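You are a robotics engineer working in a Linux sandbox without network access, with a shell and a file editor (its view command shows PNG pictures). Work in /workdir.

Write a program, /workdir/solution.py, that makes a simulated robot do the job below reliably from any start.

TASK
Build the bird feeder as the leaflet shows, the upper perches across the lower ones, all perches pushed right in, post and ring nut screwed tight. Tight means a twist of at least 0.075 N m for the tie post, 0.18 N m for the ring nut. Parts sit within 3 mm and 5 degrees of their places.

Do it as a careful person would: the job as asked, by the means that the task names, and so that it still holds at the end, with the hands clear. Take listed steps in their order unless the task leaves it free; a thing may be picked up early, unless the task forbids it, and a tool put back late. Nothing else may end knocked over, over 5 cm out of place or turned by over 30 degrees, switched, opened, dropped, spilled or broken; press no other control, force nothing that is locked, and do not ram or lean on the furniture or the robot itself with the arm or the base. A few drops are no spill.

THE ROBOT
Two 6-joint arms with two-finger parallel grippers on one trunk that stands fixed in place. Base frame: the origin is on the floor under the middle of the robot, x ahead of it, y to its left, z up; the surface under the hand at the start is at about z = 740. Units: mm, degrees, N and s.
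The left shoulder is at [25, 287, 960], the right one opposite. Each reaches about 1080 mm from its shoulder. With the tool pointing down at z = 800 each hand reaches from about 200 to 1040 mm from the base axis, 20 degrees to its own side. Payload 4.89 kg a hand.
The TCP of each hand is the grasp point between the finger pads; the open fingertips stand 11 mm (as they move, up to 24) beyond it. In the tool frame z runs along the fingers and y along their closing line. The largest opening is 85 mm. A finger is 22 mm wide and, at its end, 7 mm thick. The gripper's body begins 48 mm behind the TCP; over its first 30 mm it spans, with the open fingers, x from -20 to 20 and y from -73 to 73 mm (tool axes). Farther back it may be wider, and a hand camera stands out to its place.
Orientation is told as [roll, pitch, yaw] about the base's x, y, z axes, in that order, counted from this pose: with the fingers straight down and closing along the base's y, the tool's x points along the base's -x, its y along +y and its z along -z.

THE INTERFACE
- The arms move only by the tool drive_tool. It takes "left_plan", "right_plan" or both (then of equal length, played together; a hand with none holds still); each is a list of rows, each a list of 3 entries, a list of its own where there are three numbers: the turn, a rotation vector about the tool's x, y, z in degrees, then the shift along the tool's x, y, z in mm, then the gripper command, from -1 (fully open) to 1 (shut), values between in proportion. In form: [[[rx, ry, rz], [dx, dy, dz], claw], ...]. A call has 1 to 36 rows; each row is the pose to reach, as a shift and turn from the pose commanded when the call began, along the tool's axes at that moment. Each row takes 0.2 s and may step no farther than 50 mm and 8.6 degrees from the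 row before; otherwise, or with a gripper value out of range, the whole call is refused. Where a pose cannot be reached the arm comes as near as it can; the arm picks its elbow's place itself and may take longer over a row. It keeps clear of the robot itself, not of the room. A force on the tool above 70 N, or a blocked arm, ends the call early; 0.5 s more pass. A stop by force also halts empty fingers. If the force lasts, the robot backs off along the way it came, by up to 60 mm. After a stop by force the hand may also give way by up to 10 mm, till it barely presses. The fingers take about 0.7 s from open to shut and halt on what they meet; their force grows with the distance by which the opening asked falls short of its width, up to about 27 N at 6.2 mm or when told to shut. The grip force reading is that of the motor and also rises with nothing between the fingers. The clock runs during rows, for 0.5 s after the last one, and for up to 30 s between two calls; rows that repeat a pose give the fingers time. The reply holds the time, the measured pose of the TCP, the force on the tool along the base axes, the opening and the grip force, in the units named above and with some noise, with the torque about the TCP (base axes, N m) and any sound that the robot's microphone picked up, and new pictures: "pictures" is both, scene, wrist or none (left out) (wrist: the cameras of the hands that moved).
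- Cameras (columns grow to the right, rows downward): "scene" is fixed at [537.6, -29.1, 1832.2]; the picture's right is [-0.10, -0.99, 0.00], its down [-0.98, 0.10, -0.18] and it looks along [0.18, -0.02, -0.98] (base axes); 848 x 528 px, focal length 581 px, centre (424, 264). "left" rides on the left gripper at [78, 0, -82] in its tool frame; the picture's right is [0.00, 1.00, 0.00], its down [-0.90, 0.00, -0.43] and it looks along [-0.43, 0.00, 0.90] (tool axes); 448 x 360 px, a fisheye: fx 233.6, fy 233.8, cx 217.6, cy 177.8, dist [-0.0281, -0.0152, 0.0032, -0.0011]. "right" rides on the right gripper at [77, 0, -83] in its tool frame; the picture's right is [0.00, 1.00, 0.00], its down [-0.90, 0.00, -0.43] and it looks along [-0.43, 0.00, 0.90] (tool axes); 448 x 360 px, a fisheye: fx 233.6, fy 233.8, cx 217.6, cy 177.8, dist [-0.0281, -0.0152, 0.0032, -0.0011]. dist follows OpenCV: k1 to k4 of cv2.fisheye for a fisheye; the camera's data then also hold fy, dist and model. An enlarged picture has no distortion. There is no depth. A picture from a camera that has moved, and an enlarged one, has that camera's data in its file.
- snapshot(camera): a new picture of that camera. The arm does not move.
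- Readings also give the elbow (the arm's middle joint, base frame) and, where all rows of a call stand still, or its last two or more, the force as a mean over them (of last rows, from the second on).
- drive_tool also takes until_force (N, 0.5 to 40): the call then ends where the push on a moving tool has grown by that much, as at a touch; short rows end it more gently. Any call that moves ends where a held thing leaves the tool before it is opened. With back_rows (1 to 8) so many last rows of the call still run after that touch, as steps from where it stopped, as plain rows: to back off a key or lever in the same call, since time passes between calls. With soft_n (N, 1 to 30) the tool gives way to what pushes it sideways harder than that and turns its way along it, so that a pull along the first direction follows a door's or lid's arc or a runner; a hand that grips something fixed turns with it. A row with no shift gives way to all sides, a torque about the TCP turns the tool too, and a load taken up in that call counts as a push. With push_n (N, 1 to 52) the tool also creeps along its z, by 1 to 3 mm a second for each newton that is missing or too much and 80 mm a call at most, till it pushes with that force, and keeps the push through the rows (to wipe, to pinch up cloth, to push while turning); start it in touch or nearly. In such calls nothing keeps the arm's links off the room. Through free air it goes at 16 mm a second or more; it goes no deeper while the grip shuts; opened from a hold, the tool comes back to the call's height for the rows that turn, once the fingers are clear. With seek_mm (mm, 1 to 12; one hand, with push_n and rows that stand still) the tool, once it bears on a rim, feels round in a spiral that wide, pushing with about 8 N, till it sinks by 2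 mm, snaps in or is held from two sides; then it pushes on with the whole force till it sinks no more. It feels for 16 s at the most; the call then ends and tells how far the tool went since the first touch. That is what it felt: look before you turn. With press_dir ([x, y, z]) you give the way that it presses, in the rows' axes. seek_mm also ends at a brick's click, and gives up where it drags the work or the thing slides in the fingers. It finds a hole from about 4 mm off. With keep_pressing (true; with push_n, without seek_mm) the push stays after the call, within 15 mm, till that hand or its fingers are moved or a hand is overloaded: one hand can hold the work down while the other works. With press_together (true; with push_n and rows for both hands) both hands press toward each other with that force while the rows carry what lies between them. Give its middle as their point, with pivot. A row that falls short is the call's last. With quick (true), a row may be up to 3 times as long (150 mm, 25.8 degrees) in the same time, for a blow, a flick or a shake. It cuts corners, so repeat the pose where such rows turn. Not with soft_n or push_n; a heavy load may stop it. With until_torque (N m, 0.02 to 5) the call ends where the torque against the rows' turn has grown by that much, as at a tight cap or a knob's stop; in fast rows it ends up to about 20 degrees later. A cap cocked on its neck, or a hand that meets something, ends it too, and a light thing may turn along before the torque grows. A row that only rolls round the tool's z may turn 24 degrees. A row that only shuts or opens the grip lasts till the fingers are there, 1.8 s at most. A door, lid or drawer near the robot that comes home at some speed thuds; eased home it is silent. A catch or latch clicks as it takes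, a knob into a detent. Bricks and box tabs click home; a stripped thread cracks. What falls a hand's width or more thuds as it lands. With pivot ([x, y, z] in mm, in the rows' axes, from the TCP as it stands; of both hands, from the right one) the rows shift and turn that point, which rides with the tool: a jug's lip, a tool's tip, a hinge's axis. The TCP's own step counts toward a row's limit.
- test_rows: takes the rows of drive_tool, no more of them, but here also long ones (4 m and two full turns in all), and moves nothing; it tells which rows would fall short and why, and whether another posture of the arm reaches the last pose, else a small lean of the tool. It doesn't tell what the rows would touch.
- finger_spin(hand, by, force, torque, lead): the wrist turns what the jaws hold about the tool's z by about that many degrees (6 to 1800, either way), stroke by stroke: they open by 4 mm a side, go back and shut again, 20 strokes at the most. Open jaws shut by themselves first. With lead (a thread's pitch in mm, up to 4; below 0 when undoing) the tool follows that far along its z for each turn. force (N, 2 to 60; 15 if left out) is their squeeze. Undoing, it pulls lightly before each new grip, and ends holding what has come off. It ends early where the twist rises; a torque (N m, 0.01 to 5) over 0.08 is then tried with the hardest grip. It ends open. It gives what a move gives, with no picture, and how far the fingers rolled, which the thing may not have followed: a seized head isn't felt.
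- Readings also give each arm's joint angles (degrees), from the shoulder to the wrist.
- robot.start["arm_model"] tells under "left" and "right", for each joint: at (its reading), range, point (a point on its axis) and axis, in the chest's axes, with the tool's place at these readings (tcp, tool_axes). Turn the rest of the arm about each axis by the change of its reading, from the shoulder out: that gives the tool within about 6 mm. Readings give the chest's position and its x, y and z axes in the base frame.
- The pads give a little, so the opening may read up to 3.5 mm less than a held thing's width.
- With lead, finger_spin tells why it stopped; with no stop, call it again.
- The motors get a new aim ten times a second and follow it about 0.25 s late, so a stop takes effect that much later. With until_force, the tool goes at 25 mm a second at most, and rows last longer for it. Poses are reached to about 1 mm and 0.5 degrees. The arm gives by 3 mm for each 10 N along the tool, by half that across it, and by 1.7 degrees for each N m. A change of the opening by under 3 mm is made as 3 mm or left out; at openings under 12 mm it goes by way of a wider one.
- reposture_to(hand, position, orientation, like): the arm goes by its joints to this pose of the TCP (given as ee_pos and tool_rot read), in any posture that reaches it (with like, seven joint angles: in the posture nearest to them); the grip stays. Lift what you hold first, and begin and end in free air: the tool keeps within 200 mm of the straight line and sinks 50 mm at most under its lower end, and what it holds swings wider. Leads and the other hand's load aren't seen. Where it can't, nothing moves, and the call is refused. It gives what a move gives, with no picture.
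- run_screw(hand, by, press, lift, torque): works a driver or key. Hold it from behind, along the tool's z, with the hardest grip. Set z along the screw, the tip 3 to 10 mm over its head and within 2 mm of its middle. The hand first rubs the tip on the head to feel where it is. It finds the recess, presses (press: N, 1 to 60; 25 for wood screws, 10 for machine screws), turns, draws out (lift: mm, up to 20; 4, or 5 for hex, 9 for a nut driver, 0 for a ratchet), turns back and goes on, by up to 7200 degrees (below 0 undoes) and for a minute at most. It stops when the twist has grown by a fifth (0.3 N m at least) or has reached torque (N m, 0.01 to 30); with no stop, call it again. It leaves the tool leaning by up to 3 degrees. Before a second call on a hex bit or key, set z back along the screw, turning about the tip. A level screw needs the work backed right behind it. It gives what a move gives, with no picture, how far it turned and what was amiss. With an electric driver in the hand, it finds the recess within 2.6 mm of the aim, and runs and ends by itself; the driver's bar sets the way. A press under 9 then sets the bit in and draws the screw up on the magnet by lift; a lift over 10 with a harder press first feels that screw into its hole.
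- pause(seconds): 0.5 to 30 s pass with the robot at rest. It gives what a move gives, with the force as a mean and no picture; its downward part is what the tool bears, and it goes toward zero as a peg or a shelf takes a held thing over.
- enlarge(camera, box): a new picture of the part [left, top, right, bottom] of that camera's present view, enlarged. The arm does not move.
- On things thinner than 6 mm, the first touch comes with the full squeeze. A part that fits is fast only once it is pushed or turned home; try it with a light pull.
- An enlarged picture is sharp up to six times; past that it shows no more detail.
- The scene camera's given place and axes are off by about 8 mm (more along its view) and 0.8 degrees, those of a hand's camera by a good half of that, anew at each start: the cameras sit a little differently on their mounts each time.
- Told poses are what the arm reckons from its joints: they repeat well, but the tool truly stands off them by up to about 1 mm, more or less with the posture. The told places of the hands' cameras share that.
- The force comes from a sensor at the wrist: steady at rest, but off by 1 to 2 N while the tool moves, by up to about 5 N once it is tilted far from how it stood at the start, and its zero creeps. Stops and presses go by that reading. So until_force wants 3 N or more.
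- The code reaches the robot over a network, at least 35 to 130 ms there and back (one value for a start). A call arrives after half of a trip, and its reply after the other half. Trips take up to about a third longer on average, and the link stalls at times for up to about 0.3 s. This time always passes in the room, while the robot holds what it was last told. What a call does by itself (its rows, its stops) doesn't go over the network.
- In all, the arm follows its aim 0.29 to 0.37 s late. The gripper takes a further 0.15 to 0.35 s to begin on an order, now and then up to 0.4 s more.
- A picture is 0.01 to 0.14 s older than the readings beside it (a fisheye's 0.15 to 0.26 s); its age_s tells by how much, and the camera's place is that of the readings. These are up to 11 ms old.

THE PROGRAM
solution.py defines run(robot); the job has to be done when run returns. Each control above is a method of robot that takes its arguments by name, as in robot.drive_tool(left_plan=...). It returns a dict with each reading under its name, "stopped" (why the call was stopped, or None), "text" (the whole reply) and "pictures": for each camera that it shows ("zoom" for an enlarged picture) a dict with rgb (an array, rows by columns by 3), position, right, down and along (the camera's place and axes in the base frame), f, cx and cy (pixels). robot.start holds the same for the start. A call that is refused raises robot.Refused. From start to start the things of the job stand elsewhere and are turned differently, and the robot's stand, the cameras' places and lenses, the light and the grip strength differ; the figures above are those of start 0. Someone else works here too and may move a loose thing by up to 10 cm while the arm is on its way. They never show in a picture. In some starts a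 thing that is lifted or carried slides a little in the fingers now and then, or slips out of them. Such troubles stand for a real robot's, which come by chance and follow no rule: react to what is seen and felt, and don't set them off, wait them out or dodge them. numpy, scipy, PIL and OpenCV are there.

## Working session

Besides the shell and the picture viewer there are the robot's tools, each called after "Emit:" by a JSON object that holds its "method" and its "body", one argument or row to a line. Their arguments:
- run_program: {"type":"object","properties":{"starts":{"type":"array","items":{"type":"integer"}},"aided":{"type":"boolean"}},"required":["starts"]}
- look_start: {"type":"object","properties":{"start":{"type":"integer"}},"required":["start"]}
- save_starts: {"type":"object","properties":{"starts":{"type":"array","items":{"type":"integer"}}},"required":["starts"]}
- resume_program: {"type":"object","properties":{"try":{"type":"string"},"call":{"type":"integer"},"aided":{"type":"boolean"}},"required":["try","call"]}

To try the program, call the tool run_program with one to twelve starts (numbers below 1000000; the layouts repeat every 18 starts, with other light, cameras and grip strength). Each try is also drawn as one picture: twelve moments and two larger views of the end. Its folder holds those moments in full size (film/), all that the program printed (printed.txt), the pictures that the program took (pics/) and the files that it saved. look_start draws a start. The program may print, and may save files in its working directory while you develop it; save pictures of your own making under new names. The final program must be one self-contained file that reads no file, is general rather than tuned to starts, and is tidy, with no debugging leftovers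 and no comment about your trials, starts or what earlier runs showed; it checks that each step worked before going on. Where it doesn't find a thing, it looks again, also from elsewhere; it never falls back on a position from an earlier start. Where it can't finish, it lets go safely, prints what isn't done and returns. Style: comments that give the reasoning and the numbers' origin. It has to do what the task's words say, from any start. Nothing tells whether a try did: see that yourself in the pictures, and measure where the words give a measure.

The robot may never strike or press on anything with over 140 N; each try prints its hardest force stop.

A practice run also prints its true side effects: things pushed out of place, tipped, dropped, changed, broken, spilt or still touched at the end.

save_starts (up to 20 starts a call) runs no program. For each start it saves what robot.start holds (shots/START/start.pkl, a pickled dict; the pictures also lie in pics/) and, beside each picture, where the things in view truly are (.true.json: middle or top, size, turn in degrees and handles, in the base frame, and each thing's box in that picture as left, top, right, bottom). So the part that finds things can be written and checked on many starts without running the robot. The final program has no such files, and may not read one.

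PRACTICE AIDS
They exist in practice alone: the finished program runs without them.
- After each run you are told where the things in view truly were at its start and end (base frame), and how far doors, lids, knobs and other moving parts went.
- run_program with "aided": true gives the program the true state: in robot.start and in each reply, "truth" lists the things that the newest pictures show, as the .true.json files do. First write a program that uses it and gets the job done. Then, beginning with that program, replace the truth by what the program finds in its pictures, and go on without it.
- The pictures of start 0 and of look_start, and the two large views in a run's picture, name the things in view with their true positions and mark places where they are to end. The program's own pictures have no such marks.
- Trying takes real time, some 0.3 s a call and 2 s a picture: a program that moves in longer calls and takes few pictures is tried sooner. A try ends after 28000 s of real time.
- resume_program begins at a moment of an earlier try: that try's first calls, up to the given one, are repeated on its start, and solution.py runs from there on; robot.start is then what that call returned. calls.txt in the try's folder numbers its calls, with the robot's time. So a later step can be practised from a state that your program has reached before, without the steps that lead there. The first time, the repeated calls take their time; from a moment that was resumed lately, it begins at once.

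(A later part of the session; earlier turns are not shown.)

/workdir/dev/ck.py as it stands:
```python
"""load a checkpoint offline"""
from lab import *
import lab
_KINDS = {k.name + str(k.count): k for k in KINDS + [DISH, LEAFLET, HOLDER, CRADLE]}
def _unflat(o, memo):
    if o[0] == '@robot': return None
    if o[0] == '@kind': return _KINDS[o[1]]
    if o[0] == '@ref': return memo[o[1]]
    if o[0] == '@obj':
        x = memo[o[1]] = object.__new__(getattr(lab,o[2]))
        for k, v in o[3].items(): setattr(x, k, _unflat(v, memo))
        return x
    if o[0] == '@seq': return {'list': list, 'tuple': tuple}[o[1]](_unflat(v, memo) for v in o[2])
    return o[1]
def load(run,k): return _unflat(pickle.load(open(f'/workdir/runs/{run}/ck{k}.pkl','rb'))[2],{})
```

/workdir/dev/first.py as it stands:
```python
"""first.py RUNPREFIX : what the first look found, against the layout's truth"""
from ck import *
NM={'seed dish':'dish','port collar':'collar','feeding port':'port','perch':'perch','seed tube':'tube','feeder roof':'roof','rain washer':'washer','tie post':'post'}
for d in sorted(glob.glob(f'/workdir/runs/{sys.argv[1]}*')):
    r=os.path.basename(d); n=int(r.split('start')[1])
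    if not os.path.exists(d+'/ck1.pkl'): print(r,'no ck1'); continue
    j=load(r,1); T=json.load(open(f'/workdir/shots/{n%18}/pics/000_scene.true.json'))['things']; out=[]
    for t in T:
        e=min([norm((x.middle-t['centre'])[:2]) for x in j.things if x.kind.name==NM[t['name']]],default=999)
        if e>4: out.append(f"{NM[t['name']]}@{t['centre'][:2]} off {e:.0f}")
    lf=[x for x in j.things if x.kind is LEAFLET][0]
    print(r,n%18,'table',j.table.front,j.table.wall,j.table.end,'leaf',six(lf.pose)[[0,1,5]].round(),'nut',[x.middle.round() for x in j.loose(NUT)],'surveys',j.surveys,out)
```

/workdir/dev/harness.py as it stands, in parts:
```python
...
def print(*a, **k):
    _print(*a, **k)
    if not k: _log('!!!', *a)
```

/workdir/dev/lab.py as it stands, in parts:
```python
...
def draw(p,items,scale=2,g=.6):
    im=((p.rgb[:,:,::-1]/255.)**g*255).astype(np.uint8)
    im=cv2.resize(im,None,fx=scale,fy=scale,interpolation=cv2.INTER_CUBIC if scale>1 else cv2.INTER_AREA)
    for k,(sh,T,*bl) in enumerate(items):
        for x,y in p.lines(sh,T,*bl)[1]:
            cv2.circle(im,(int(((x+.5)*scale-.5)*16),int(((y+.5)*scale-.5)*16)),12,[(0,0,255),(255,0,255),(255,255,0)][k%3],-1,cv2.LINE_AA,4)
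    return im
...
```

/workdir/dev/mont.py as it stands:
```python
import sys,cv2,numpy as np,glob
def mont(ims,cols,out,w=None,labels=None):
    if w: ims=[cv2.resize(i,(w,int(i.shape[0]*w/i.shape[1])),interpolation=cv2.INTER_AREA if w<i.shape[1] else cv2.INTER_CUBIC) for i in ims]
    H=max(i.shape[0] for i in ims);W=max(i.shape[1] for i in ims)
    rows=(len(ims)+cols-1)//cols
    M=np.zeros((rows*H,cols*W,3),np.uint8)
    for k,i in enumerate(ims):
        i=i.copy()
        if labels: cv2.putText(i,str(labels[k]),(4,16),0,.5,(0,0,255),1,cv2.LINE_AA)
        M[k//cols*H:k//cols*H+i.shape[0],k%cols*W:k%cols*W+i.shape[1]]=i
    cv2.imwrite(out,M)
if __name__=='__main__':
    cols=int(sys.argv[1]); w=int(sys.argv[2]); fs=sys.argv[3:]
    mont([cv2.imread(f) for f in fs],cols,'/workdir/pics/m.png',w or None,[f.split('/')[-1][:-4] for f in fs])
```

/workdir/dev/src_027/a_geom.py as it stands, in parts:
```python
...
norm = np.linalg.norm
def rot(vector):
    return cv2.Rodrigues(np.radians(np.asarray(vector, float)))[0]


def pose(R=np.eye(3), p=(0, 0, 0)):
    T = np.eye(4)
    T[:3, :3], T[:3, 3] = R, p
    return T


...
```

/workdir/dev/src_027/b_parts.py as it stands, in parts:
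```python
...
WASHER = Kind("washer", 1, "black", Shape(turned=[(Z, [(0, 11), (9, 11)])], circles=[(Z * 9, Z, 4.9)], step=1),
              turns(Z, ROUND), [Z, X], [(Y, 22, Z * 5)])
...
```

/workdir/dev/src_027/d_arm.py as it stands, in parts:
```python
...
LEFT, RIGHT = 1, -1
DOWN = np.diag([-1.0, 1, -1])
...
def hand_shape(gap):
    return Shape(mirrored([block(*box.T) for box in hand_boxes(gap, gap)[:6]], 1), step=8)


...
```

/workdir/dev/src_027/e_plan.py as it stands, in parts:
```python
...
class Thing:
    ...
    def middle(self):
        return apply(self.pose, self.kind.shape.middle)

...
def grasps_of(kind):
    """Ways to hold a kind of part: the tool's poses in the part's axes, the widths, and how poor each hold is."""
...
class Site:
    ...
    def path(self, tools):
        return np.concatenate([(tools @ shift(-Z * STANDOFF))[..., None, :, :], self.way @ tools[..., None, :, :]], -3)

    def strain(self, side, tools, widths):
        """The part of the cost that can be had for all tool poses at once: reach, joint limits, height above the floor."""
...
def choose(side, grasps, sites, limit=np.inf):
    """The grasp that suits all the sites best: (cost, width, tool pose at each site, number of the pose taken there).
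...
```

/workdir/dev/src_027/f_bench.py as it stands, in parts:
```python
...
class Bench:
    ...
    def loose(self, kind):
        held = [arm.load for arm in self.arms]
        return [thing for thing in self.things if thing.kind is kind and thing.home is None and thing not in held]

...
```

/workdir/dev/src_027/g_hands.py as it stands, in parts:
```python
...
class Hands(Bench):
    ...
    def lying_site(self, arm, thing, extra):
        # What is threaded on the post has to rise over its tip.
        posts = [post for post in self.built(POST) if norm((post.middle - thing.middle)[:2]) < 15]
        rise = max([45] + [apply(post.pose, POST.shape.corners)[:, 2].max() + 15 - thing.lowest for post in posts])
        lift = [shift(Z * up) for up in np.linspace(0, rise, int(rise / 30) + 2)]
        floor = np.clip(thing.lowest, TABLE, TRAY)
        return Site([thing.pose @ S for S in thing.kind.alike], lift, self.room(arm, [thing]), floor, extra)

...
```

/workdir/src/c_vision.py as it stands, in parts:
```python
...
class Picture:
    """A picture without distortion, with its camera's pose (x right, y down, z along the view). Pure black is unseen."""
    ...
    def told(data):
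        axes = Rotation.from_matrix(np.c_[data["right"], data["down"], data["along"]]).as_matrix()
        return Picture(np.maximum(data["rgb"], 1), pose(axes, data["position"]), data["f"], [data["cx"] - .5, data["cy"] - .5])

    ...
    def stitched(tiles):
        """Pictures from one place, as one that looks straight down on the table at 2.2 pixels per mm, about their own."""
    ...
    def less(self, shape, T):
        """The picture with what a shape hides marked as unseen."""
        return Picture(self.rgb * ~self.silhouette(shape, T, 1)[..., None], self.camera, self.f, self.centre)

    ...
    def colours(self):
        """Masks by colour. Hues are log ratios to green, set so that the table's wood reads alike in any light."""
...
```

```bash
cd /workdir && cat dev/o2.py dev/lab.py | head -80; ls runs | tail -40; ls runs/027_start112/pics | head -40; df -h /workdir | tail -1
```

```text
from lab import *
def pics(s,run='025'):
    return [Picture.stitched([Picture.told(t) for t in d['tiles']]).less(hand_shape(round(d['gap'])),d['tool']) for d in pickle.load(open(f'/workdir/runs/{run}_start{s}/over.pkl','rb'))]
if __name__=='__main__':
  ims=[]
  for s in (135,152):
    P=pics(s); t0=time.time(); T=Table(P); print(T.front,T.wall,T.end,six(T.leaflet),time.time()-t0)
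    known=[(LEAFLET.shape,T.leaflet)]
    for kind in [DISH]+KINDS:
        t0=time.time(); k=HOLDER if kind is POST else kind
        F=find(P,k,kind.count,known,T.holds); known+=[(k.shape,f.pose) for f in F]
        print(kind.name,[(round(f.merit,2),apply(f.pose,k.shape.middle).round().tolist()) for f in F],round(time.time()-t0,1))
    ims+=[draw(p,known,1,.8) for p in P]
  mont(ims,2,'/workdir/pics/m.png',950)
"""offline helpers on top of the real sources"""
import sys,pickle,inspect,glob,json,time,os
sys.path.insert(0,'/workdir/dev')
from mont import mont
for _f in sorted(glob.glob('/workdir/src/[a-y]_*.py')): exec(compile(open(_f).read(),_f,'exec'))
np.set_printoptions(precision=2,suppress=True,linewidth=200)
def draw(p,items,scale=2,g=.6):
    im=((p.rgb[:,:,::-1]/255.)**g*255).astype(np.uint8)
    im=cv2.resize(im,None,fx=scale,fy=scale,interpolation=cv2.INTER_CUBIC if scale>1 else cv2.INTER_AREA)
    for k,(sh,T,*bl) in enumerate(items):
        for x,y in p.lines(sh,T,*bl)[1]:
            cv2.circle(im,(int(((x+.5)*scale-.5)*16),int(((y+.5)*scale-.5)*16)),12,[(0,0,255),(255,0,255),(255,255,0)][k%3],-1,cv2.LINE_AA,4)
    return im
def lines5(p,shape,T,blockers=()):
    eye=apply(inv(T),p.eye); P,xy,ac,l=p.lines(shape,T,blockers)
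    allp=apply(T,shape.points+shape.radii[:,None]*unit(np.cross(shape.directions,shape.points-eye)))
    return P,xy,ac,l,cKDTree(allp).query(P)[1]
def defaults(fn): return {k:float(v.default) for k,v in inspect.signature(fn).parameters.items()}
def shapefit(fn,par,free,pics,Ts,iters=(4,3,3,2,2,2),view_sigma=(.5,.5,.5,.3,.3,.3),blockers=None):
    par=dict(par); T0=[T.copy() for T in Ts]; Ts=list(Ts); n=len(free); m=len(pics); p0=np.array([par[k] for k in free])
    for r in iters:
        sh=fn(**par); D=[]
        for k in free:
            s2=fn(**{**par,k:par[k]+.004})
            f=lambda s:np.c_[s.points,s.radii,np.abs(s.directions)]
            dist,j=cKDTree(f(s2)).query(f(sh))
            D.append(np.where(dist[:,None]<.02,np.c_[s2.points[j]-sh.points,s2.radii[j]-sh.radii]/.004,0))
        D=np.array(D).reshape(n,len(sh.points),4); Js=[];O=[];S=[]
        for v,(p,T) in enumerate(zip(pics,Ts)):
            P,xy,ac,l,idx=lines5(p,sh,T,blockers[v] if blockers else ()); o,s,_=p.edges_near(xy,ac,r)
            J=np.zeros((len(o),n+6*m)); J[:,n+6*v:n+6*v+6]=np.c_[l,np.radians(np.cross(P-T[:3,3],l))]
            side=unit(np.cross(sh.directions[idx]@T[:3,:3].T,P-p.eye))
            J[:,:n]=np.einsum('knj,nj->nk',D[:,idx,:3],l@T[:3,:3])+D[:,idx,3].T*(side*l).sum(1)[:,None]
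            Js.append(J);O.append(o);S.append(s)
        J=np.vstack(Js);o=np.concatenate(O);s=np.concatenate(S)
        pr=np.r_[np.full(n,1.),np.tile(1/np.array(view_sigma)**2,m)]
        cur=np.r_[np.array([par[k] for k in free])-p0,np.concatenate([np.r_[T[:3,3]-A[:3,3],six(T@inv(A))[3:]] for T,A in zip(Ts,T0)])]
        d=np.zeros(J.shape[1])
        for it in range(5):
            w=s**2/(1+((o-J@d)/(r*.3))**2)**2
            H=J.T@(J*w[:,None])+np.diag(pr)
            # a common pose offset is free
            C=np.kron(np.ones((m,m))/m,np.diag(1/np.array(view_sigma)**2))*.995
            H[n:,n:]-=C; g=pr*cur; g[n:]-=C@cur[n:]
            d=np.linalg.solve(H,J.T@(w*o)-g)
        for i,k in enumerate(free): par[k]+=d[i]
        Ts=[about(shift(T[:3,3]),motion(d[n+6*v:n+6*v+6]))@T for v,T in enumerate(Ts)]
    sd=np.sqrt(np.diag(np.linalg.inv(H)))
    print(' '.join(f'{k}={par[k]:.2f}({sd[i]:.2f})' for i,k in enumerate(free)),'score',np.mean(s*np.exp(-o**2)))
    return par,Ts
M0={'left':motion(np.array([-2.65,7.33,3.43,-0.43,-0.38,-0.15])),'right':motion(np.array([-0.41,1.68,-3.71,0.03,-0.16,-0.18]))}
def logpics(run,ids):
    L=pickle.load(open(f'/workdir/runs/{run}/log.pkl','rb')); out=[]
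    for i in ids:
        p=Picture.told(L[i]['pic']); out.append(p.seen_from(p.camera@M0[L[i]['cam']]))
    return out
def truth(n): 
    T={}
    for c in ['scene','left','right']:
        for t in json.load(open(f'/workdir/shots/{n}/pics/000_{c}.true.json'))['things']: T.setdefault((t['name'],tuple(t['centre'])),t)
    return list(T.values())
def scene(n): return Picture.told(pickle.load(open(f'/workdir/data/scene{n}.pkl','rb'))['mosaic'])
def runpic(run,stem):
    d=json.load(open(f'/workdir/runs/{run}/pics/{stem}.json')); rgb=cv2.imread(f'/workdir/runs/{run}/pics/{stem}.png')[:,:,::-1].copy()
    return d,rgb
def runmosaic(run,k=0):
009_start25
009_start26
009_start27
009_start28
009_start29
010_start31
010_start32
010_start33
010_start34
010_start35
011_start0
012_start0
013_start0
014_start0
015_start0
016_start0
017_start0
018_start36
018_start37
018_start38
018_start45
019_start37
020_start37
021_start54
021_start56
021_start57
021_start63
021_start64
021_start70
025_start135
025_start152
026_start100
026_start135
026_start57
027_start108
027_start111
027_start112
027_start117
027_start118
027_start125
000_left.json
000_left.png
000_right.json
000_right.png
000_scene.json
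000_scene.png
002_zoom.json
002_zoom.png
003_zoom.json
003_zoom.png
004_zoom.json
004_zoom.png
005_zoom.json
005_zoom.png
006_zoom.json
006_zoom.png
007_zoom.json
007_zoom.png
008_zoom.json
008_zoom.png
009_zoom.json
009_zoom.png
010_zoom.json
010_zoom.png
011_zoom.json
011_zoom.png
012_zoom.json
012_zoom.png
013_zoom.json
013_zoom.png
014_zoom.json
014_zoom.png
015_zoom.json
015_zoom.png
016_zoom.json
016_zoom.png
019_zoom.json
019_zoom.png
020_zoom.json
020_zoom.png
/dev/vda        252G  5.4G   76G   7% /
```

```bash
cd /workdir/dev && cat > ov.py <<'E'
"""stitched overviews of any run: groups of 15 zoom pictures from one place"""
from lab import *
def overviews(run):
    fs=sorted(glob.glob(f'/workdir/runs/{run}/pics/*_zoom.json'),key=lambda f:int(os.path.basename(f).split('_')[0])); out=[]; grp=[]
    for f in fs:
        d=json.load(open(f))
        if grp and norm(np.array(d['position'])-grp[0][0]['position'])>1: grp=[]
        grp.append((d,f))
        if len(grp)==15:
            out.append(grp); grp=[]
    return out
def stitch(grp):
    tiles=[Picture.told({**d,'rgb':cv2.imread(f[:-4]+'png')[:,:,::-1].copy()}) for d,f in grp]
    p=Picture.stitched(tiles); R=rot(-Y*8)@DOWN
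    tool=pose(R,p.eye-R@np.array([77.5,0,-82.5]))
    return p.less(hand_shape(85),tool)
if __name__=='__main__':
    ims=[]
    for s in sys.argv[1:]:
        G=overviews(s); print(s,len(G))
        for g in G[2:4]:
            p=stitch(g); c=p.coarse; im=draw(c,[],1,.8); m=im.copy(); m[c.colours['wood']]=(0,0,255); m[c.colours['grey']]=(255,0,0); m[c.colours['white']&~c.colours['grey']]=(255,255,255)
            ims+=[im,m]
    mont(ims,4,'/workdir/pics/m.png',500)
E
cat ../runs/027_start112/pics/002_zoom.json; python3 ov.py 027_start112 027_start108 027_start111 027_start117
```

```text
{"position": [660.6, 240.5, 1220.1], "right": [0.0001, 1.0, -0.0042], "down": [0.8347, 0.0022, 0.5507], "along": [0.5507, -0.0035, -0.8347], "f": 241.2, "cx": 517.1, "cy": 517.1, "age_s": 0.186}027_start112 14
027_start108 4
027_start111 20
027_start117 6
```

View /workdir/pics/m.png

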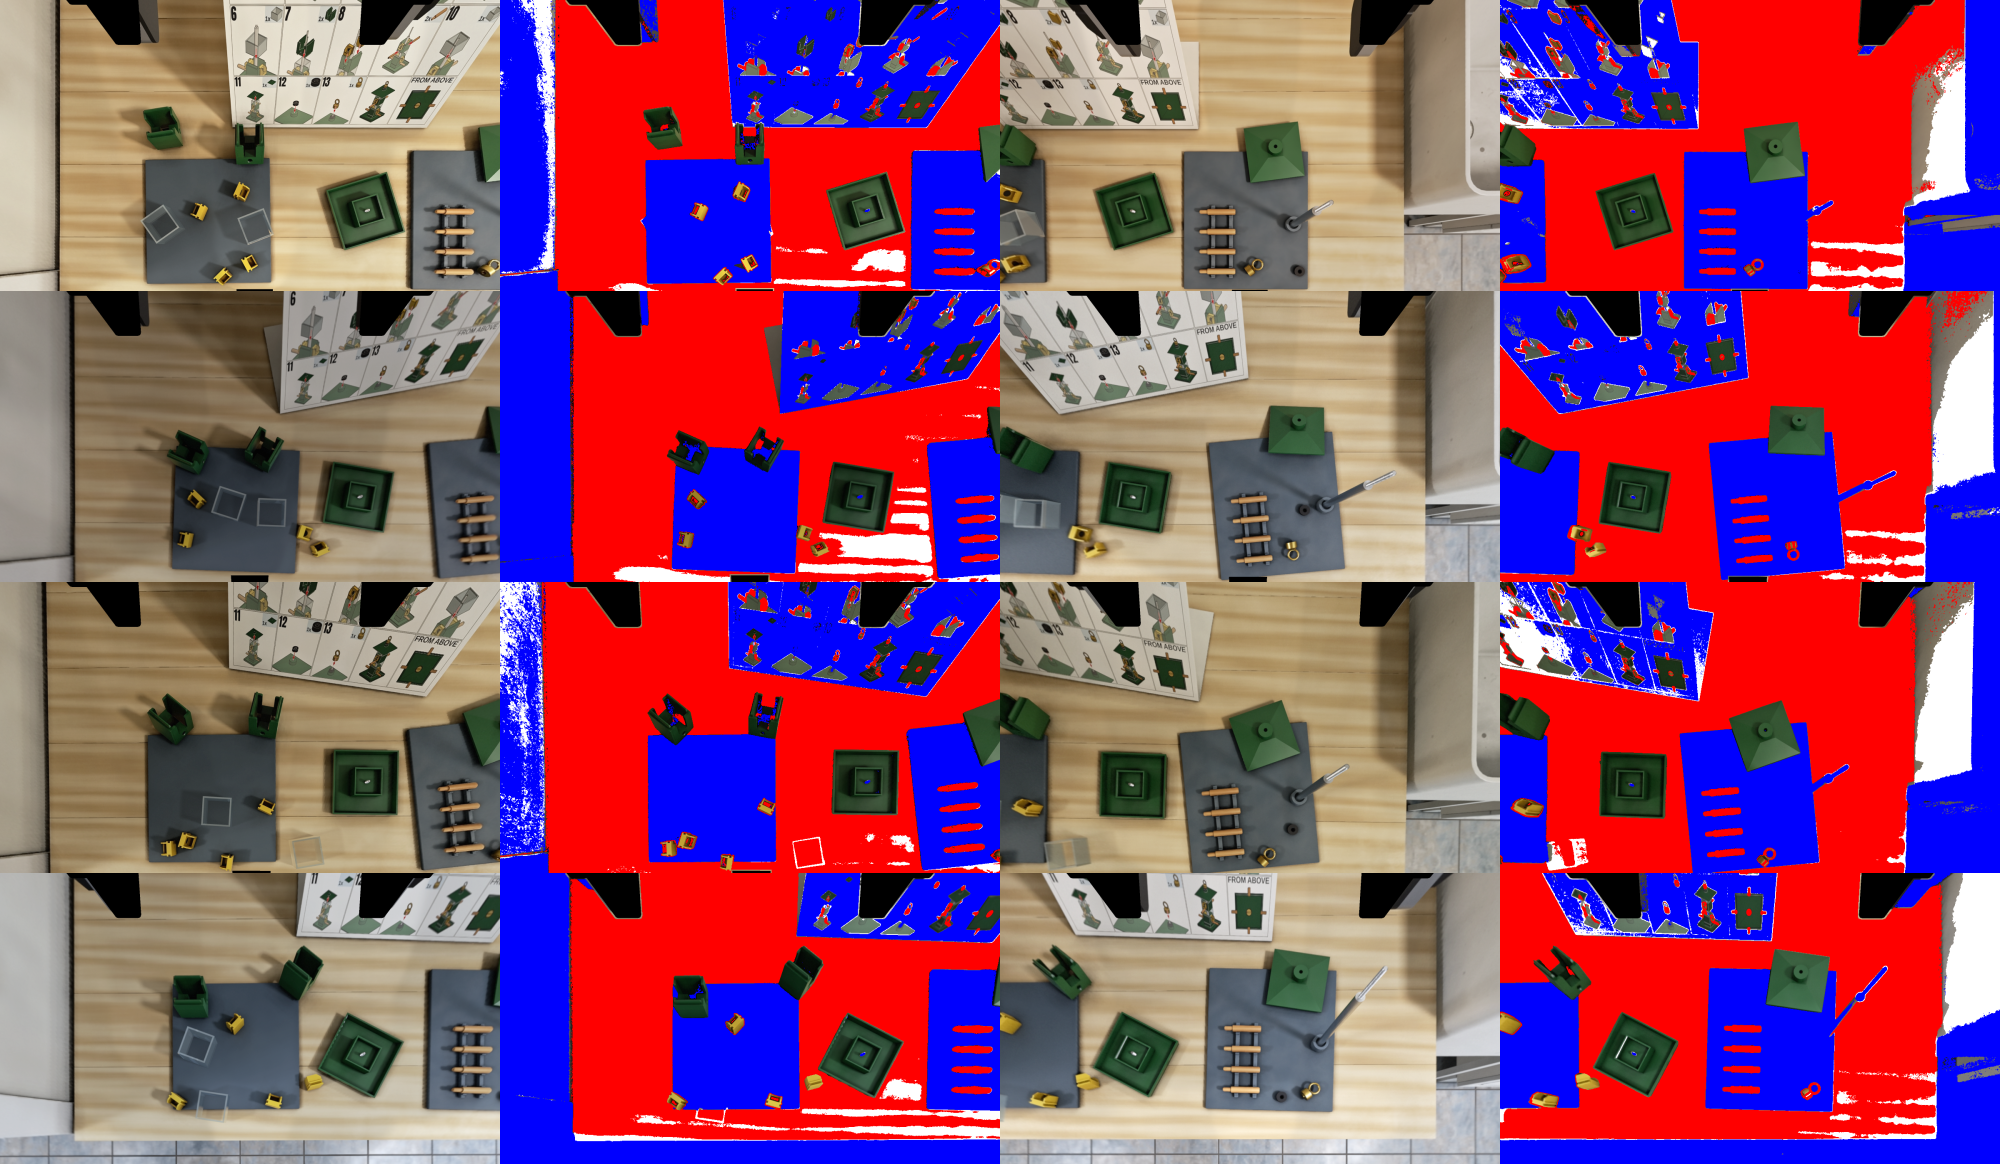

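```bash
cd /workdir/dev && cat > t1.py <<'E'
from ck import *
j=load('027_start111',16)
w=j.loose(WASHER)[0]; print('washer',w.middle,w.lowest,w.pose[:3,2]); print([(t.kind.name,t.middle.round()) for t in j.things if t.home is None])
arm=j.right
ls=j.lying_site(arm,w,None); print(ls.floor)
G=grasps_of(WASHER); print(len(G[0]))
tools=ls.poses[None]@G[0][:,None]; st=ls.strain(RIGHT,tools,G[1]); print('finite',np.isfinite(st).sum())
print(choose(RIGHT,G,[ls]))
E
python3 t1.py; cd ..; W=170 ./lg 027_start111 16 | grep -v "^ #.* [lr] [0-9]" | head -30; W=170 ./lg 027_start117 16 16| grep -v "^ #.* [lr] [0-9]" | head -30
```

```text
washer [ 715.78 -332.83  749.01] 742.4335040834051 [0.03 0.19 0.98]
[('leaflet', array([1097.,   66.,  870.])), ('ring nut', array([ 660., -278.,  758.])), ('holder', array([ 784., -342.,  789.])), ('washer', array([ 716., -333.,  749.])), ('rack', array([ 792., -188.,  755.])), ('rack', array([ 667., -201.,  755.])), ('rack', array([ 751., -192.,  755.])), ('rack', array([ 709., -196.,  755.]))]
742.4335040834051
1848
finite 28
None
=== 16 washer call 488 sim 1062s real
 plan R None
 plan L None
 plan L None
 plan R None
!!! washer: no washer can be taken
 #489 1070s r pause {'seconds': 0.5} p[756.1 5.3 1050.5] r[-0. -0. 0.] F[0.8 0.2 -0.1] g39.2
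 #490 1071s r pause {'seconds': 0.5} p[756. 5.3 1050.5] r[-0. -0. 0.] F[0.7 0.4 0. ] g39.2
 #526 fit feeder 0.34 n689 at [758. 7.6 866.4] moved [1.2 1.7 1.2 0. -0. 0.4] vs truth [0. 1.6 -6.6]
 #526 fit feeder 0.33 n766 at [757.2 5.7 866.7] moved [0.4 -0.1 1.4 0.1 -0. 0.1] vs truth [-0.8 -0.3 -6.3]
 #526 fit ring nut 0.20 n231 at [663.6 -277.8 757.2] moved [0. -2.2 2.9 2.1 -0.7 -32.1]
 #526 fit ring nut 0.19 n231 at [663.7 -277.8 757.5] moved [4.2 0.1 -0.1 0.4 0.6 1.6]
 recognised ring nut 0.47 at [664.5 -278.6 756.5] up [0.9 0.1 -0.3]
 recognised ring nut 0.41 at [667.6 -279.4 756.2] up [0.9 0.4 -0.3]
 recognised ring nut 0.47 at [664.5 -278.7 756.5] up [0.9 0.1 -0.3]
 recognised washer 0.54 at [715.5 -333.3 749.4] up [-0. -0. 1.]
 plan R None
 plan L None
 plan L None
 plan R None
!!! washer: no washer can be taken
 #527 1111s r pause {'seconds': 0.5} p[748.9 -150.2 1148.3] r[-0. -8. -0.] F[0.7 0.2 0.4] g85.2
 #528 1112s r pause {'seconds': 0.5} p[748.9 -150.2 1148.3] r[-0. -8. -0.] F[0.7 0.6 0.4] g85.2
 #562 fit feeder 0.32 n631 at [758.1 7. 865.3] moved [-0. -0.7 0.3 0. 0.1 -0.1] vs truth [0.1 1. -7.7]
 #562 fit feeder 0.33 n729 at [757.5 6. 866.5] moved [-0.7 -1.5 1.5 0.1 0.1 -0.3] vs truth [-0.5 0. -6.5]
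 #562 fit ring nut 0.48 n251 at [664.4 -278.6 756.4] moved [-0. 0.1 -0.1 0.3 -0.3 -5.9]
 #562 fit ring nut 0.48 n249 at [664.4 -278.6 756.3] moved [-0.1 0. -0.1 0.3 0.2 0.2]
 recognised washer 0.41 at [695.4 19.8 757.1] up [1. 0. 0.]
 recognised washer 0.51 at [775. -105. 756.4] up [1. -0. 0.1]
 plan R None
=== 16 washer call 549 sim 1320s real
 plan R None
 plan L None
 plan L None
 plan R None
!!! washer: no washer can be taken
 #550 1328s r pause {'seconds': 0.5} p[731.3 -23.3 1041.1] r[-1. -31. 0.] F[0. -0.7 -0.6] g39.5
 #551 1329s r pause {'seconds': 0.5} p[731.3 -23.3 1041.1] r[-1. -31. 0.] F[0.2 -0.7 -0.5] g39.5
 #587 fit feeder 0.31 n847 at [765.5 -24.6 866.4] moved [-1.2 -2.1 2.2 -0.2 -0. 0.1] vs truth [0.5 -0.6 -6.6]
 #587 fit feeder 0.35 n565 at [766. -22.8 867.4] moved [-0.6 0.3 3.1 0.1 -0.1 0. ] vs truth [1. 1.2 -5.6]
 #587 fit ring nut 0.22 n255 at [780.6 -353.6 756.4] moved [-1.2 -2.9 -1.6 0.1 0.2 16.2]
 #587 fit ring nut 0.22 n254 at [785.2 -359.8 760.1] moved [6.1 -3.2 2.6 0.3 0.2 -0.6]
 recognised ring nut 0.49 at [784.5 -359.2 751.7] up [0.9 0.4 -0.3]
 recognised washer 0.56 at [766.2 -295.9 750.8] up [-0. -0. 1.]
 plan R 11.3 z[-0. -0. -1.] x[-0. -1. 0.] z[0. 0. -1.] x[-1. -0.3 -0. ]
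 plan L None
 plan R 11.3 z[-0. -0. -1.] x[-0. -1. 0.] z[0. 0. -1.] x[-1. -0.3 -0. ]
 #590 fit washer 0.62 n145 at [766. -295.7 754.1] moved [-0.2 0.2 3.3 2.6 0. 0.8] vs truth [1. 0.3 1.1]
 #590 fit washer 0.55 n147 at [766. -295.5 753.6] moved [-0. -0.1 0.1 0.1 -0. 0.2] vs truth [1. 0.5 0.6]
 plan R 9.8 z[0. 0. -1.] x[0. -1. -0.] z[0. 0. -1.] x[-1. -0.3 -0. ]
 plan R 3.8 z[0. -0. -1.] x[-1. -0.3 -0. ]
 #596 fit washer 0.43 n107 at [766.6 -22.4 1009.9] moved [-0.1 -0.2 -0.4 0. -0.2 0. ] vs truth [1.6 0.6 -0.1]
 #596 fit washer 0.44 n107 at [766.5 -22.4 1010.1] moved [-0. -0.2 -0.5 -0. -0.2 -0. ] vs truth [1.5 0.6 0.1]
 #597 fit dish 0.66 n199 at [766.4 -22.5 753.7] moved [0.7 -0.3 -0.3 -0. -0.1 -0.1] vs truth [1.4 1.5 -0.3]
 #598 fit roof 0.55 n464 at [766.5 -23.1 954.6] moved [0.4 -0.6 1.9 0.1 -0.3 -0.1] vs truth [0.5 0.9 1.6]
 left -1.6 8
 #604 fit dish 0.66 n198 at [766.4 -22.1 754.5] moved [-1.2 0.7 -1.1 -0. -0.1 0.1] vs truth [1.4 1.9 0.5]
 #605 fit washer 0.59 n142 at [766.2 -22.8 976.2] moved [1.4 -0.4 0.2 0. 0.2 -0. ] vs truth [1.2 1.2 1.2]
 #605 fit washer 0.56 n142 at [766. -22.8 976.6] moved [1.3 -0.5 0.6 0. 0.2 0. ] vs truth [1. 1.2 1.6]
 #605 fit washer 0.59 n142 at [766.3 -22.8 976. ] moved [1.5 -0.4 -0.1 0.1 0.4 -0.2] vs truth [1.3 1.2 1. ]
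```

```bash
cd /workdir; W=175 ./lg 027_start118 17 | head -60
```

```text
=== 17 ring nut call 544 sim 1207s real
 plan L None
 plan L 4.8 z[0. -0.9 -0.5] x[0. 0.5 -0.9]
 plan L 7.7 z[0.9 0. -0.5] x[-0.5 0. -0.9]
 plan L None
 plan L 4.8 z[0. -0.9 -0.5] x[0. 0.5 -0.9]
 #545 1216s r 17 p[348.9 -397.6 979.5] r[0. -0. -0.] F[0.5 -0.1 -0.5] g31.6
 #546 1221s l 20 p[713.1 -67.3 916.5] r[0. -60. -90.] F[-0.5 -1. -4. ] g66.7
 #547 fit dish 0.44 n567 at [711.3 -148.8 753. ] moved [-2.5 1.3 -1.2 -0.1 0.4 0.1] vs truth [-1.7 0.2 -1. ]
 plan L 4.9 z[0. -0.9 -0.5] x[-0. 0.5 -0.9]
 #548 1223s l 2 p[711.4 -65.2 914.9] r[0. -60. -90.] F[-0.6 -1.6 -3.9] g66.7
 #549 1227s l 16 {'until_force': 5} p[711.3 -122. 882.9] r[-0. -60. -90.] F[-0.5 -1.5 -4.1] g66.7
 #550 1229s l 1 p[711.6 -122.4 883.1] r[-0. -60. -89.] F[-0.3 -1.4 -3.9] g56.1
 plan R 6.1 z[-0.3 0.3 -0.9] x[-0.6 0.6 0.5] z[0.8 0.2 -0.5] x[-0.5 -0.1 -0.9]
 plan R 6.1 z[-0.3 0.3 -0.9] x[-0.6 0.6 0.5] z[0.8 0.2 -0.5] x[-0.5 -0.1 -0.9]
 #551 1235s r 17 p[743.7 -520.9 832.9] r[1. 28. -44.] F[-0.5 0. 1. ] g31.6
 #552 1236s r 1 p[743.6 -520.9 832.5] r[1. 28. -44.] F[-0.6 -0.2 1. ] g34.7
 #553 fit ring nut 0.23 n177 at [725.1 -493.6 759.4] moved [-0.8 -4. 3.6 -1. 0.4 -26.7]
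 #553 fit ring nut 0.24 n176 at [725. -492.8 756.4] moved [5.1 0.8 -3.4 -0.3 0.8 -0.4]
 recognised ring nut 0.49 at [725.1 -493.3 757.5] up [0.9 0.3 -0.3]
 #553 fit ring nut 0.49 n243 at [725.1 -493.2 757.3] moved [-0.2 -0.1 0. 0. -0. 1.4]
 #553 fit ring nut 0.50 n243 at [725.1 -493.2 757.3] moved [0. 0.1 -0.2 0. 0. 0. ]
 plan R 9.7 z[-0.5 0.3 -0.8] x[-0.6 0.6 0.5] z[0.9 0.3 -0.3] x[-0.3 -0.1 -1. ]
 #554 1240s r 3 p[751.5 -508.3 832.5] r[-7. 33. -48.] F[-1.1 -0.1 0.3] g34.7
 #555 1244s r 15 {'until_force': 5} p[723. -486.9 779.2] r[-7. 33. -48.] F[-0.8 -0.1 0.8] g34.7
 #556 1245s r 1 p[723.1 -486.9 779.1] r[-7. 33. -48.] F[-0.3 0.3 0.8] g23.6
 #557 1248s r 9 p[722.7 -486.9 823.9] r[-7. 34. -48.] F[-1. -0.4 -0.3] g23.6
 plan R None
 #558 1249s l 1 p[711.6 -122.4 883.1] r[-0. -60. -89.] F[-0.7 -1.5 -4.1] g67.3
 #559 1252s l 9 p[711.5 -65.8 914.8] r[-0. -60. -89.] F[-0.8 -1.8 -4.3] g67.3
 plan R None
!!! ring nut: there is no place to put the ring nut down
 #560 1254s r pause {'seconds': 0.5} p[722.7 -486.9 823.9] r[-7. 34. -48.] F[-1. -0.3 -0.5] g23.6
 #561 1255s r pause {'seconds': 0.5} p[722.7 -486.9 823.9] r[-7. 34. -48.] F[-1.1 -0.5 -0.1] g23.6
 plan R None
!!! ring nut: there is no place to put the ring nut down
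 #562 1256s r pause {'seconds': 0.5} p[722.7 -486.9 823.9] r[-7. 34. -48.] F[-1.1 -0.4 -0.3] g23.6
 #563 1258s r pause {'seconds': 0.5} p[722.7 -486.9 823.9] r[-7. 34. -48.] F[-0.9 -0.3 -0.3] g23.6
 plan R None
!!! ring nut: there is no place to put the ring nut down
 #564 1259s r pause {'seconds': 0.5} p[722.8 -486.9 823.9] r[-7. 34. -48.] F[-1.1 -0.3 -0.3] g23.6
 #565 1260s r pause {'seconds': 0.5} p[722.7 -486.9 823.9] r[-7. 34. -48.] F[-1.1 -0.5 -0.1] g23.6
 plan R None
!!! ring nut: there is no place to put the ring nut down
 #566 1261s r pause {'seconds': 0.5} p[722.7 -486.9 823.9] r[-7. 34. -48.] F[-1.1 -0.4 -0.3] g23.6
 #567 1262s r pause {'seconds': 0.5} p[722.7 -486.9 823.9] r[-7. 34. -48.] F[-1.2 -0.3 -0.3] g23.6
 plan R None
!!! ring nut: there is no place to put the ring nut down
 #568 1264s r pause {'seconds': 0.5} p[722.7 -486.9 823.9] r[-7. 34. -48.] F[-1.1 -0.3 -0.1] g23.6
 #569 1265s r pause {'seconds': 0.5} p[722.7 -486.9 823.9] r[-7. 34. -48.] F[-1.1 -0.4 -0.3] g23.6
 plan R None
!!! ring nut: there is no place to put the ring nut down
 #570 1266s r pause {'seconds': 0.5} p[722.7 -486.9 823.9] r[-7. 34. -48.] F[-1.1 0. -0.1] g23.6
 #571 1267s r pause {'seconds': 0.5} p[722.7 -486.9 823.9] r[-7. 34. -48.] F[-1.2 -0.4 -0.4] g23.6
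 plan R None
!!! ring nut: there is no place to put the ring nut down
 #572 1268s r pause {'seconds': 0.5} p[722.7 -486.9 823.9] r[-7. 34. -48.] F[-1.2 -0.1 -0.1] g23.6
 #573 1270s r pause {'seconds': 0.5} p[722.7 -486.9 823.9] r[-7. 34. -48.] F[-1.1 -0.2 -0.3] g23.6
 plan R None
!!! ring nut: there is no place to put the ring nut down
```

```bash
cd /workdir; W=175 ./lg 027_start118 1 1 | head -40; for s in 108 125 117; do W=175 ./lg 027_start$s 17 17 | grep -E "plan|fit ring|!!!|recog" | head -16; echo; done
```

```text
=== 1 dish call 88 sim 88s real
 plan R 1.6 z[0. 0. -1.] x[-0.8 -0.6 -0. ]
 #89 111s r 12 p[818.3 -130.2 836.1] r[-0. -0. 37.] F[0.7 -0.3 0.3] g85.2
 #90 113s r 1 p[818.4 -130.2 836.3] r[-0. -0. 37.] F[0.6 -0.4 0.4] g67.3
 #91 fit dish 0.04 n951 at [817.2 -130.7 754.7] moved [0.1 0.2 0.7 -0. -0.1 0.1]
!!! dish: the feeder is not where it was
 #92 114s r pause {'seconds': 0.5} p[818.4 -130.2 836.3] r[-0. -0. 37.] F[0.5 -0.4 0.7] g67.3
 #93 115s r pause {'seconds': 0.5} p[818.4 -130.2 836.3] r[-0. -0. 37.] F[0.7 -0.2 0.7] g67.3
 #94 121s r 23 p[350.4 -399.7 981. ] r[0. 0. -0.] F[0.9 0.1 0.2] g67.3
 #95 125s l 17 p[749.1 151.1 1149.9] r[-0. -8. 0.] F[-0.1 0.6 0. ] g85.2
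 #111 132s l 17 p[351.2 401.3 979.4] r[0. 0. -0.] F[0. 0.3 0.1] g85.2
 #112 136s r 17 p[747.1 -147.4 1147.3] r[-0. -8. 0.] F[0.7 -0.6 -0.1] g67.3
 #113 138s r 1 p[747.1 -147.5 1147.2] r[-0. -8. 0.] F[0.7 -0.3 0.1] g85.2
 #128 fit feeder 0.22 n372 at [841.5 -146.6 754.1] moved [24.4 -15.7 0.1 0.1 0.1 -0.1]
 #128 fit feeder 0.18 n370 at [837.8 -151.2 753.9] moved [20.7 -20.3 -0.1 0. 0. -0.3]
 recognised feeder 0.63 at [870.8 -126.4 754.2] up [0. 0. 1.]
 #128 fit roof 0.43 n612 at [929.9 -454.3 765.9] moved [-1.2 1. 1.5 0.2 0.9 -0.1] vs truth [0.9 -2.3 -1.1]
 #128 fit collar 0.49 n778 at [956.9 21.2 775.4] moved [0.4 -0.2 -0.6 0.1 0.1 -0. ] vs truth [-1.1 0.2 -0.6]
 #128 fit collar 0.47 n790 at [893.1 173.8 780.7] moved [-0.3 -0. 0.6 -0.1 0.1 -0. ] vs truth [-1.9 -0.2 -0.3]
 #128 fit port 0.68 n472 at [794.4 185.7 761.6] moved [-0.3 0.1 0.9 -0.6 0.5 -0.1] vs truth [-1.6 -0.3 -1.4]
 #128 fit port 0.59 n265 at [692.5 81.9 763.4] moved [-0.2 -0.5 -0.6 0. -0.1 -0.3] vs truth [-1.5 -0.1 0.4]
 #128 fit port 0.62 n326 at [734.3 153.6 764. ] moved [-0.2 -0.3 0.1 0.3 -0.4 -0. ] vs truth [-1.7 -0.4 1. ]
 #128 fit port 0.54 n614 at [720.3 6.2 753.4] moved [1.6 -1.7 -1.2 0.2 -1.2 -0.3] vs truth [0.3 -0.8 1.4]
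 #128 fit ring nut 0.44 n253 at [719.9 -493.7 759.8] moved [0.1 0.3 -0.2 -0. 0.3 0.3]
 #128 fit ring nut 0.44 n253 at [719.9 -493.7 759.8] moved [-0.4 0. 0.2 -0.2 -0.2 -0. ]
 #128 fit perch 0.55 n177 at [810.3 -337.8 759.9] moved [-0.6 0.3 0.4 -0.5 -0. -0. ] vs truth [0.3 -1.8 -2.1]
 #128 fit perch 0.59 n175 at [725.7 -341.2 760.7] moved [-0.6 0.3 0.6 -1. -0. 0.1] vs truth [-0.3 -1.2 -1.3]
 #128 fit perch 0.57 n177 at [767.9 -339.3 760.7] moved [-0.5 0.4 0.6 -1. -0. 0.1] vs truth [-0.1 -1.3 -1.3]
 #128 fit perch 0.29 n162 at [726.1 518.8 757. ] moved [-2.7 -1.5 -1.4 0. -0.2 -0.3]
 #128 fit holder 0.43 n276 at [832.4 -495.6 788.6] moved [-0.5 0.1 -0.6 0.1 -0.1 -0. ]
 #128 fit washer 0.53 n157 at [759.2 -432.2 750.6] moved [-0.3 -0.3 -0.2 0.8 -0.2 -0. ] vs truth [0.2 -2.2 -2.4]
 #128 fit tube 0.59 n668 at [806. 294.6 769.2] moved [-0.3 -0.1 1.1 -0.1 -0.2 0.1] vs truth [-2. -0.4 0.2]
 #128 fit tube 0.53 n668 at [803.3 32.3 769. ] moved [-2.6 1.3 -0.6 0.1 -0. 0.2] vs truth [-1.7 0.3 1. ]
 recognised perch 0.62 at [852.4 -335.9 759.9] up [-0. 0. 1.]
 plan R 1.6 z[0. 0. -1.] x[-0.8 -0.6 -0. ]
 #129 148s r 12 p[872. -126.5 836.6] r[0. -0. 37.] F[0.5 -0.1 -0.1] g85.2
 #130 150s r 1 p[872. -126.4 836.6] r[0. -0. 37.] F[0.4 0.1 0. ] g67.3
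 #131 fit dish 0.48 n951 at [871.3 -126.6 754.3] moved [0.4 -0.2 0.3 0.1 -0.1 -0. ] vs truth [0.3 -0.6 0.3]
 plan R 1.6 z[0. 0. -1.] x[-0.8 -0.6 -0. ]
 #132 151s r 2 p[871.2 -126.4 835.5] r[0. -0. 37.] F[0.5 -0.3 0.3] g67.3
 plan L None
 plan L 5.0 z[0. -0.9 -0.5] x[-0. 0.5 -0.9]
 plan L 7.8 z[0.9 0. -0.5] x[-0.5 -0. -0.9]
 plan L None
 plan L 5.0 z[0. -0.9 -0.5] x[-0. 0.5 -0.9]
 plan L 5.1 z[0. -0.9 -0.5] x[-0. 0.5 -0.9]
 plan R 8.7 z[0.5 0.1 -0.9] x[-0.9 -0.2 -0.5] z[-0.4 0.7 -0.5] x[-0.3 0.4 0.9]
 plan R 8.7 z[0.5 0.1 -0.9] x[-0.9 -0.2 -0.5] z[-0.4 0.7 -0.5] x[-0.3 0.4 0.9]
 #534 fit ring nut 0.18 n220 at [680.2 -336.1 759.5] moved [4. -1.7 -1.5 -1.1 1.4 23.1]
 #534 fit ring nut 0.21 n225 at [675.8 -337.4 760. ] moved [-2.6 -2.3 4.8 0.7 -6.4 1.2]
 recognised ring nut 0.49 at [676. -337.3 757.5] up [0.9 0.2 -0.3]
 #534 fit ring nut 0.49 n222 at [676. -337.3 757.5] moved [0. 0. 0. 0. 0. -0.6]
 #534 fit ring nut 0.49 n222 at [676. -337.3 757.5] moved [-0. -0. 0. 0.1 0. 0.1]
 plan R 9.3 z[0.5 0.1 -0.8] x[-0.8 -0.2 -0.5] z[-0.5 0.8 -0.3] x[-0.1 0.2 1. ]
 plan R 3.9 z[-0.5 0.8 -0.3] x[-0.1 0.2 1. ]
 #540 fit ring nut 0.35 n193 at [703.3 -62. 1023.8] moved [0.1 -1.1 0.5 -0.5 0. -1.5]

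 plan L None
 plan L 4.9 z[0. -0.9 -0.5] x[0. 0.5 -0.9]
 plan L 7.7 z[0.9 0. -0.5] x[-0.5 -0. -0.9]
 plan L None
 plan L 4.9 z[0. -0.9 -0.5] x[0. 0.5 -0.9]
 plan L 4.9 z[0. -0.9 -0.5] x[-0. 0.5 -0.9]
 plan R 9.8 z[-0.2 0.9 -0.5] x[0. 0.5 0.9] z[0.7 0.2 -0.7] x[-0.7 -0.2 -0.7]
 plan R 9.8 z[-0.2 0.9 -0.5] x[0. 0.5 0.9] z[0.7 0.2 -0.7] x[-0.7 -0.2 -0.7]
 #629 fit ring nut 0.44 n200 at [650. -506.5 757.6] moved [1.4 -0.2 -3.4 0.5 0.1 -7. ]
 #629 fit ring nut 0.44 n200 at [650. -506.5 757.6] moved [0.2 2.9 2.3 0.1 0. 0.5]
 recognised ring nut 0.44 at [650. -506.5 757.6] up [0.9 0.2 -0.3]
 #629 fit ring nut 0.46 n198 at [650. -506.5 757.6] moved [-0.1 -0.1 -0. -0. -0. 0.3]
 #629 fit ring nut 0.44 n200 at [650. -506.5 757.6] moved [0. 0. -0. -0. 0.1 0. ]
 plan R 8.1 z[-0.1 0.9 -0.5] x[-0.1 0.5 0.9] z[0.7 0.2 -0.7] x[-0.7 -0.2 -0.7]
 plan R 4.5 z[0.2 0.7 -0.7] x[-0.2 -0.7 -0.7]
 #635 fit ring nut 0.60 n135 at [756.9 -140.1 1026.8] moved [-1.5 -0.9 0.8 0.2 -0.5 0.3]

 plan L None
 plan L 5.1 z[0. -0.9 -0.5] x[0. 0.5 -0.9]
 plan L 7.7 z[0.9 0. -0.5] x[-0.5 -0. -0.9]
 plan L None
 plan L 5.1 z[0. -0.9 -0.5] x[0. 0.5 -0.9]
 plan L 5.2 z[0. -0.9 -0.5] x[-0. 0.5 -0.9]
 plan R 13.3 z[-0.2 0.5 -0.8] x[-0.5 0.7 0.5] z[1. 0. -0.3] x[-0.3 -0. -1. ]
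 plan R 13.3 z[-0.2 0.5 -0.8] x[-0.5 0.7 0.5] z[1. 0. -0.3] x[-0.3 -0. -1. ]
 #615 fit ring nut 0.37 n232 at [782.8 -356.7 754.4] moved [1.8 0.8 -3.7 0.3 -0.7 6.7]
 #615 fit ring nut 0.44 n231 at [782.5 -357.7 757.8] moved [-2. 1.5 6.2 1.2 -0.5 -0.7]
 recognised ring nut 0.45 at [782.9 -357.3 757.4] up [0.9 0. -0.3]
 plan R 9.6 z[-0.2 0.5 -0.8] x[-0.5 0.7 0.5] z[1. 0. -0.3] x[-0.3 -0. -1. ]
 plan R 5.7 z[1. 0. -0.3] x[-0.3 -0. -1. ]
 #621 fit ring nut 0.51 n228 at [766.7 -22.8 1023.2] moved [-0.6 -0.9 0.3 0.1 0.4 6.1]
 #621 fit ring nut 0.49 n226 at [766.3 -22.8 1023. ] moved [-0.1 0.5 0.5 0. -0.1 -0.2]
 #621 fit ring nut 0.51 n228 at [766.7 -22.8 1023.2] moved [-0.6 -0.9 0.3 0.1 0.4 6.1]
```

```bash
cd /workdir/dev; python3 - <<'E'
from mont import mont
import cv2
mont([cv2.imread(f'/workdir/shots/{s}/pics/000_scene.png') for s in (112,135,152,108)],2,'/workdir/pics/m.png',848)
E
cd ..; grep -n "stopped\|STOP" runs/027_start112/log.txt | cut -c1-260 | head; grep -m3 -A3 "^=== 1" runs/027_start112/log.txt | cut -c1-200; cd dev; python3 first.py 027
```

```text
99:  #132 195s l 8 {'until_force': 4} p[704.4 -20.  770.9] r[-0. -0. -0.] F[ 0.6 -0.2 -2.5] g56.0 stopped in row 8 (left hand): the force on the tool changed by as much as was asked
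164:  #177 352s r 23  p[ 954.9 -595.2  862.7] r[ -2. -16.   1.] F[ 0.3 -2.  -1.1] g25.5 stops so far: 1, the hardest at 81 N stopped in row 5 (right hand): the force on the tool passed its limit at 81 N (the readings are from after the stop)
165:!!! post: the right arm was stopped on its way (stopped in row 5 (right hand): the force on the tool passed its limit at 81 N (the readings are from after the stop); the commanded pose is now the measured one)
242:  #243 489s r 22  p[ 952.6 -595.1  850.6] r[ -2. -17.   1.] F[-0.9 -0.1 -1.2] g27.7 stops so far: 2, the hardest at 81 N stopped in row 4 (right hand): the force on the tool passed its limit at 70 N (the readings are from after the stop)
243:!!! post: the right arm was stopped on its way (stopped in row 4 (right hand): the force on the tool passed its limit at 70 N (the readings are from after the stop); the commanded pose is now the measured one)
343:  #315 663s l 7  p[949.3 477.8 922.5] r[-21.  14.  90.] F[2.6 0.9 0.4] g67.5 the left forearm leant on something, up to 76 N hardest press of base, trunk or arm so far: 73 N stops so far: 3, the hardest at 81 N stopped in row 7 (left hand): the arm was blo
344:!!! post: the left arm was stopped on its way (stopped in row 7 (left hand): the arm was blocked (forearm on something outside); the commanded pose is now the measured one)
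=== 1 dish call 122 sim 133s real 342s
  plan L 1.7 z[ 0.  0. -1.] x[-1.  -0.3 -0. ] 0.0s
  #123 169s r 17  p[ 350.9 -400.6  978.4] r[ 0. -0. -0.] F[ 0.2  0.9 -0.8] g85.1
  #124 175s l 26  p[792.1   7.  833.1] r[ 0. -0. 17.] F[ 0.7 -0.5  0.2] g85.1
027_start108 0 table 620.0 628.0 -640.0 leaf [1021.  -37.   11.] nut [array([ 678., -335.,  755.])] surveys 2 []
027_start111 3 table 624.0 684.0 -592.0 leaf [1022.   77.   -9.] nut [array([ 660., -278.,  758.])] surveys 2 []
027_start112 4 table 928.0 680.0 -656.0 leaf [978.  80.   0.] nut [] surveys 3 ['port@[789.0, 361.0] off 999', 'perch@[663.0, -172.0] off 263', 'port@[652.0, 308.0] off 999', 'perch@[705.0, -172.0] off 221', 'tube@[759.0, 432.0] off 631', 'port@[681.0, 253.0] off 999', 'perch@[747.0, -172.0] off 179', 'port@[828.0, 270.0] off 999', 'perch@[789.0, -173.0] off 138', 'tube@[755.0, 242.0] off 480', 'washer@[662.0, -346.0] off 445', 'post@[762.0, -332.0] off 999']
027_start117 9 table 680.0 628.0 -636.0 leaf [1112.  -68.   -2.] nut [array([ 779., -357.,  757.])] surveys 2 ['tube@[745.0, 318.0] off 4']
027_start118 10 table 628.0 532.0 -732.0 leaf [1023.  -23.    2.] nut [array([ 720., -494.,  760.])] surveys 2 ['perch@[852.0, -334.0] off 41']
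027_start125 17 table 620.0 524.0 -736.0 leaf [1014.  -87.   13.] nut [array([ 650., -509.,  755.])] surveys 2 []
```

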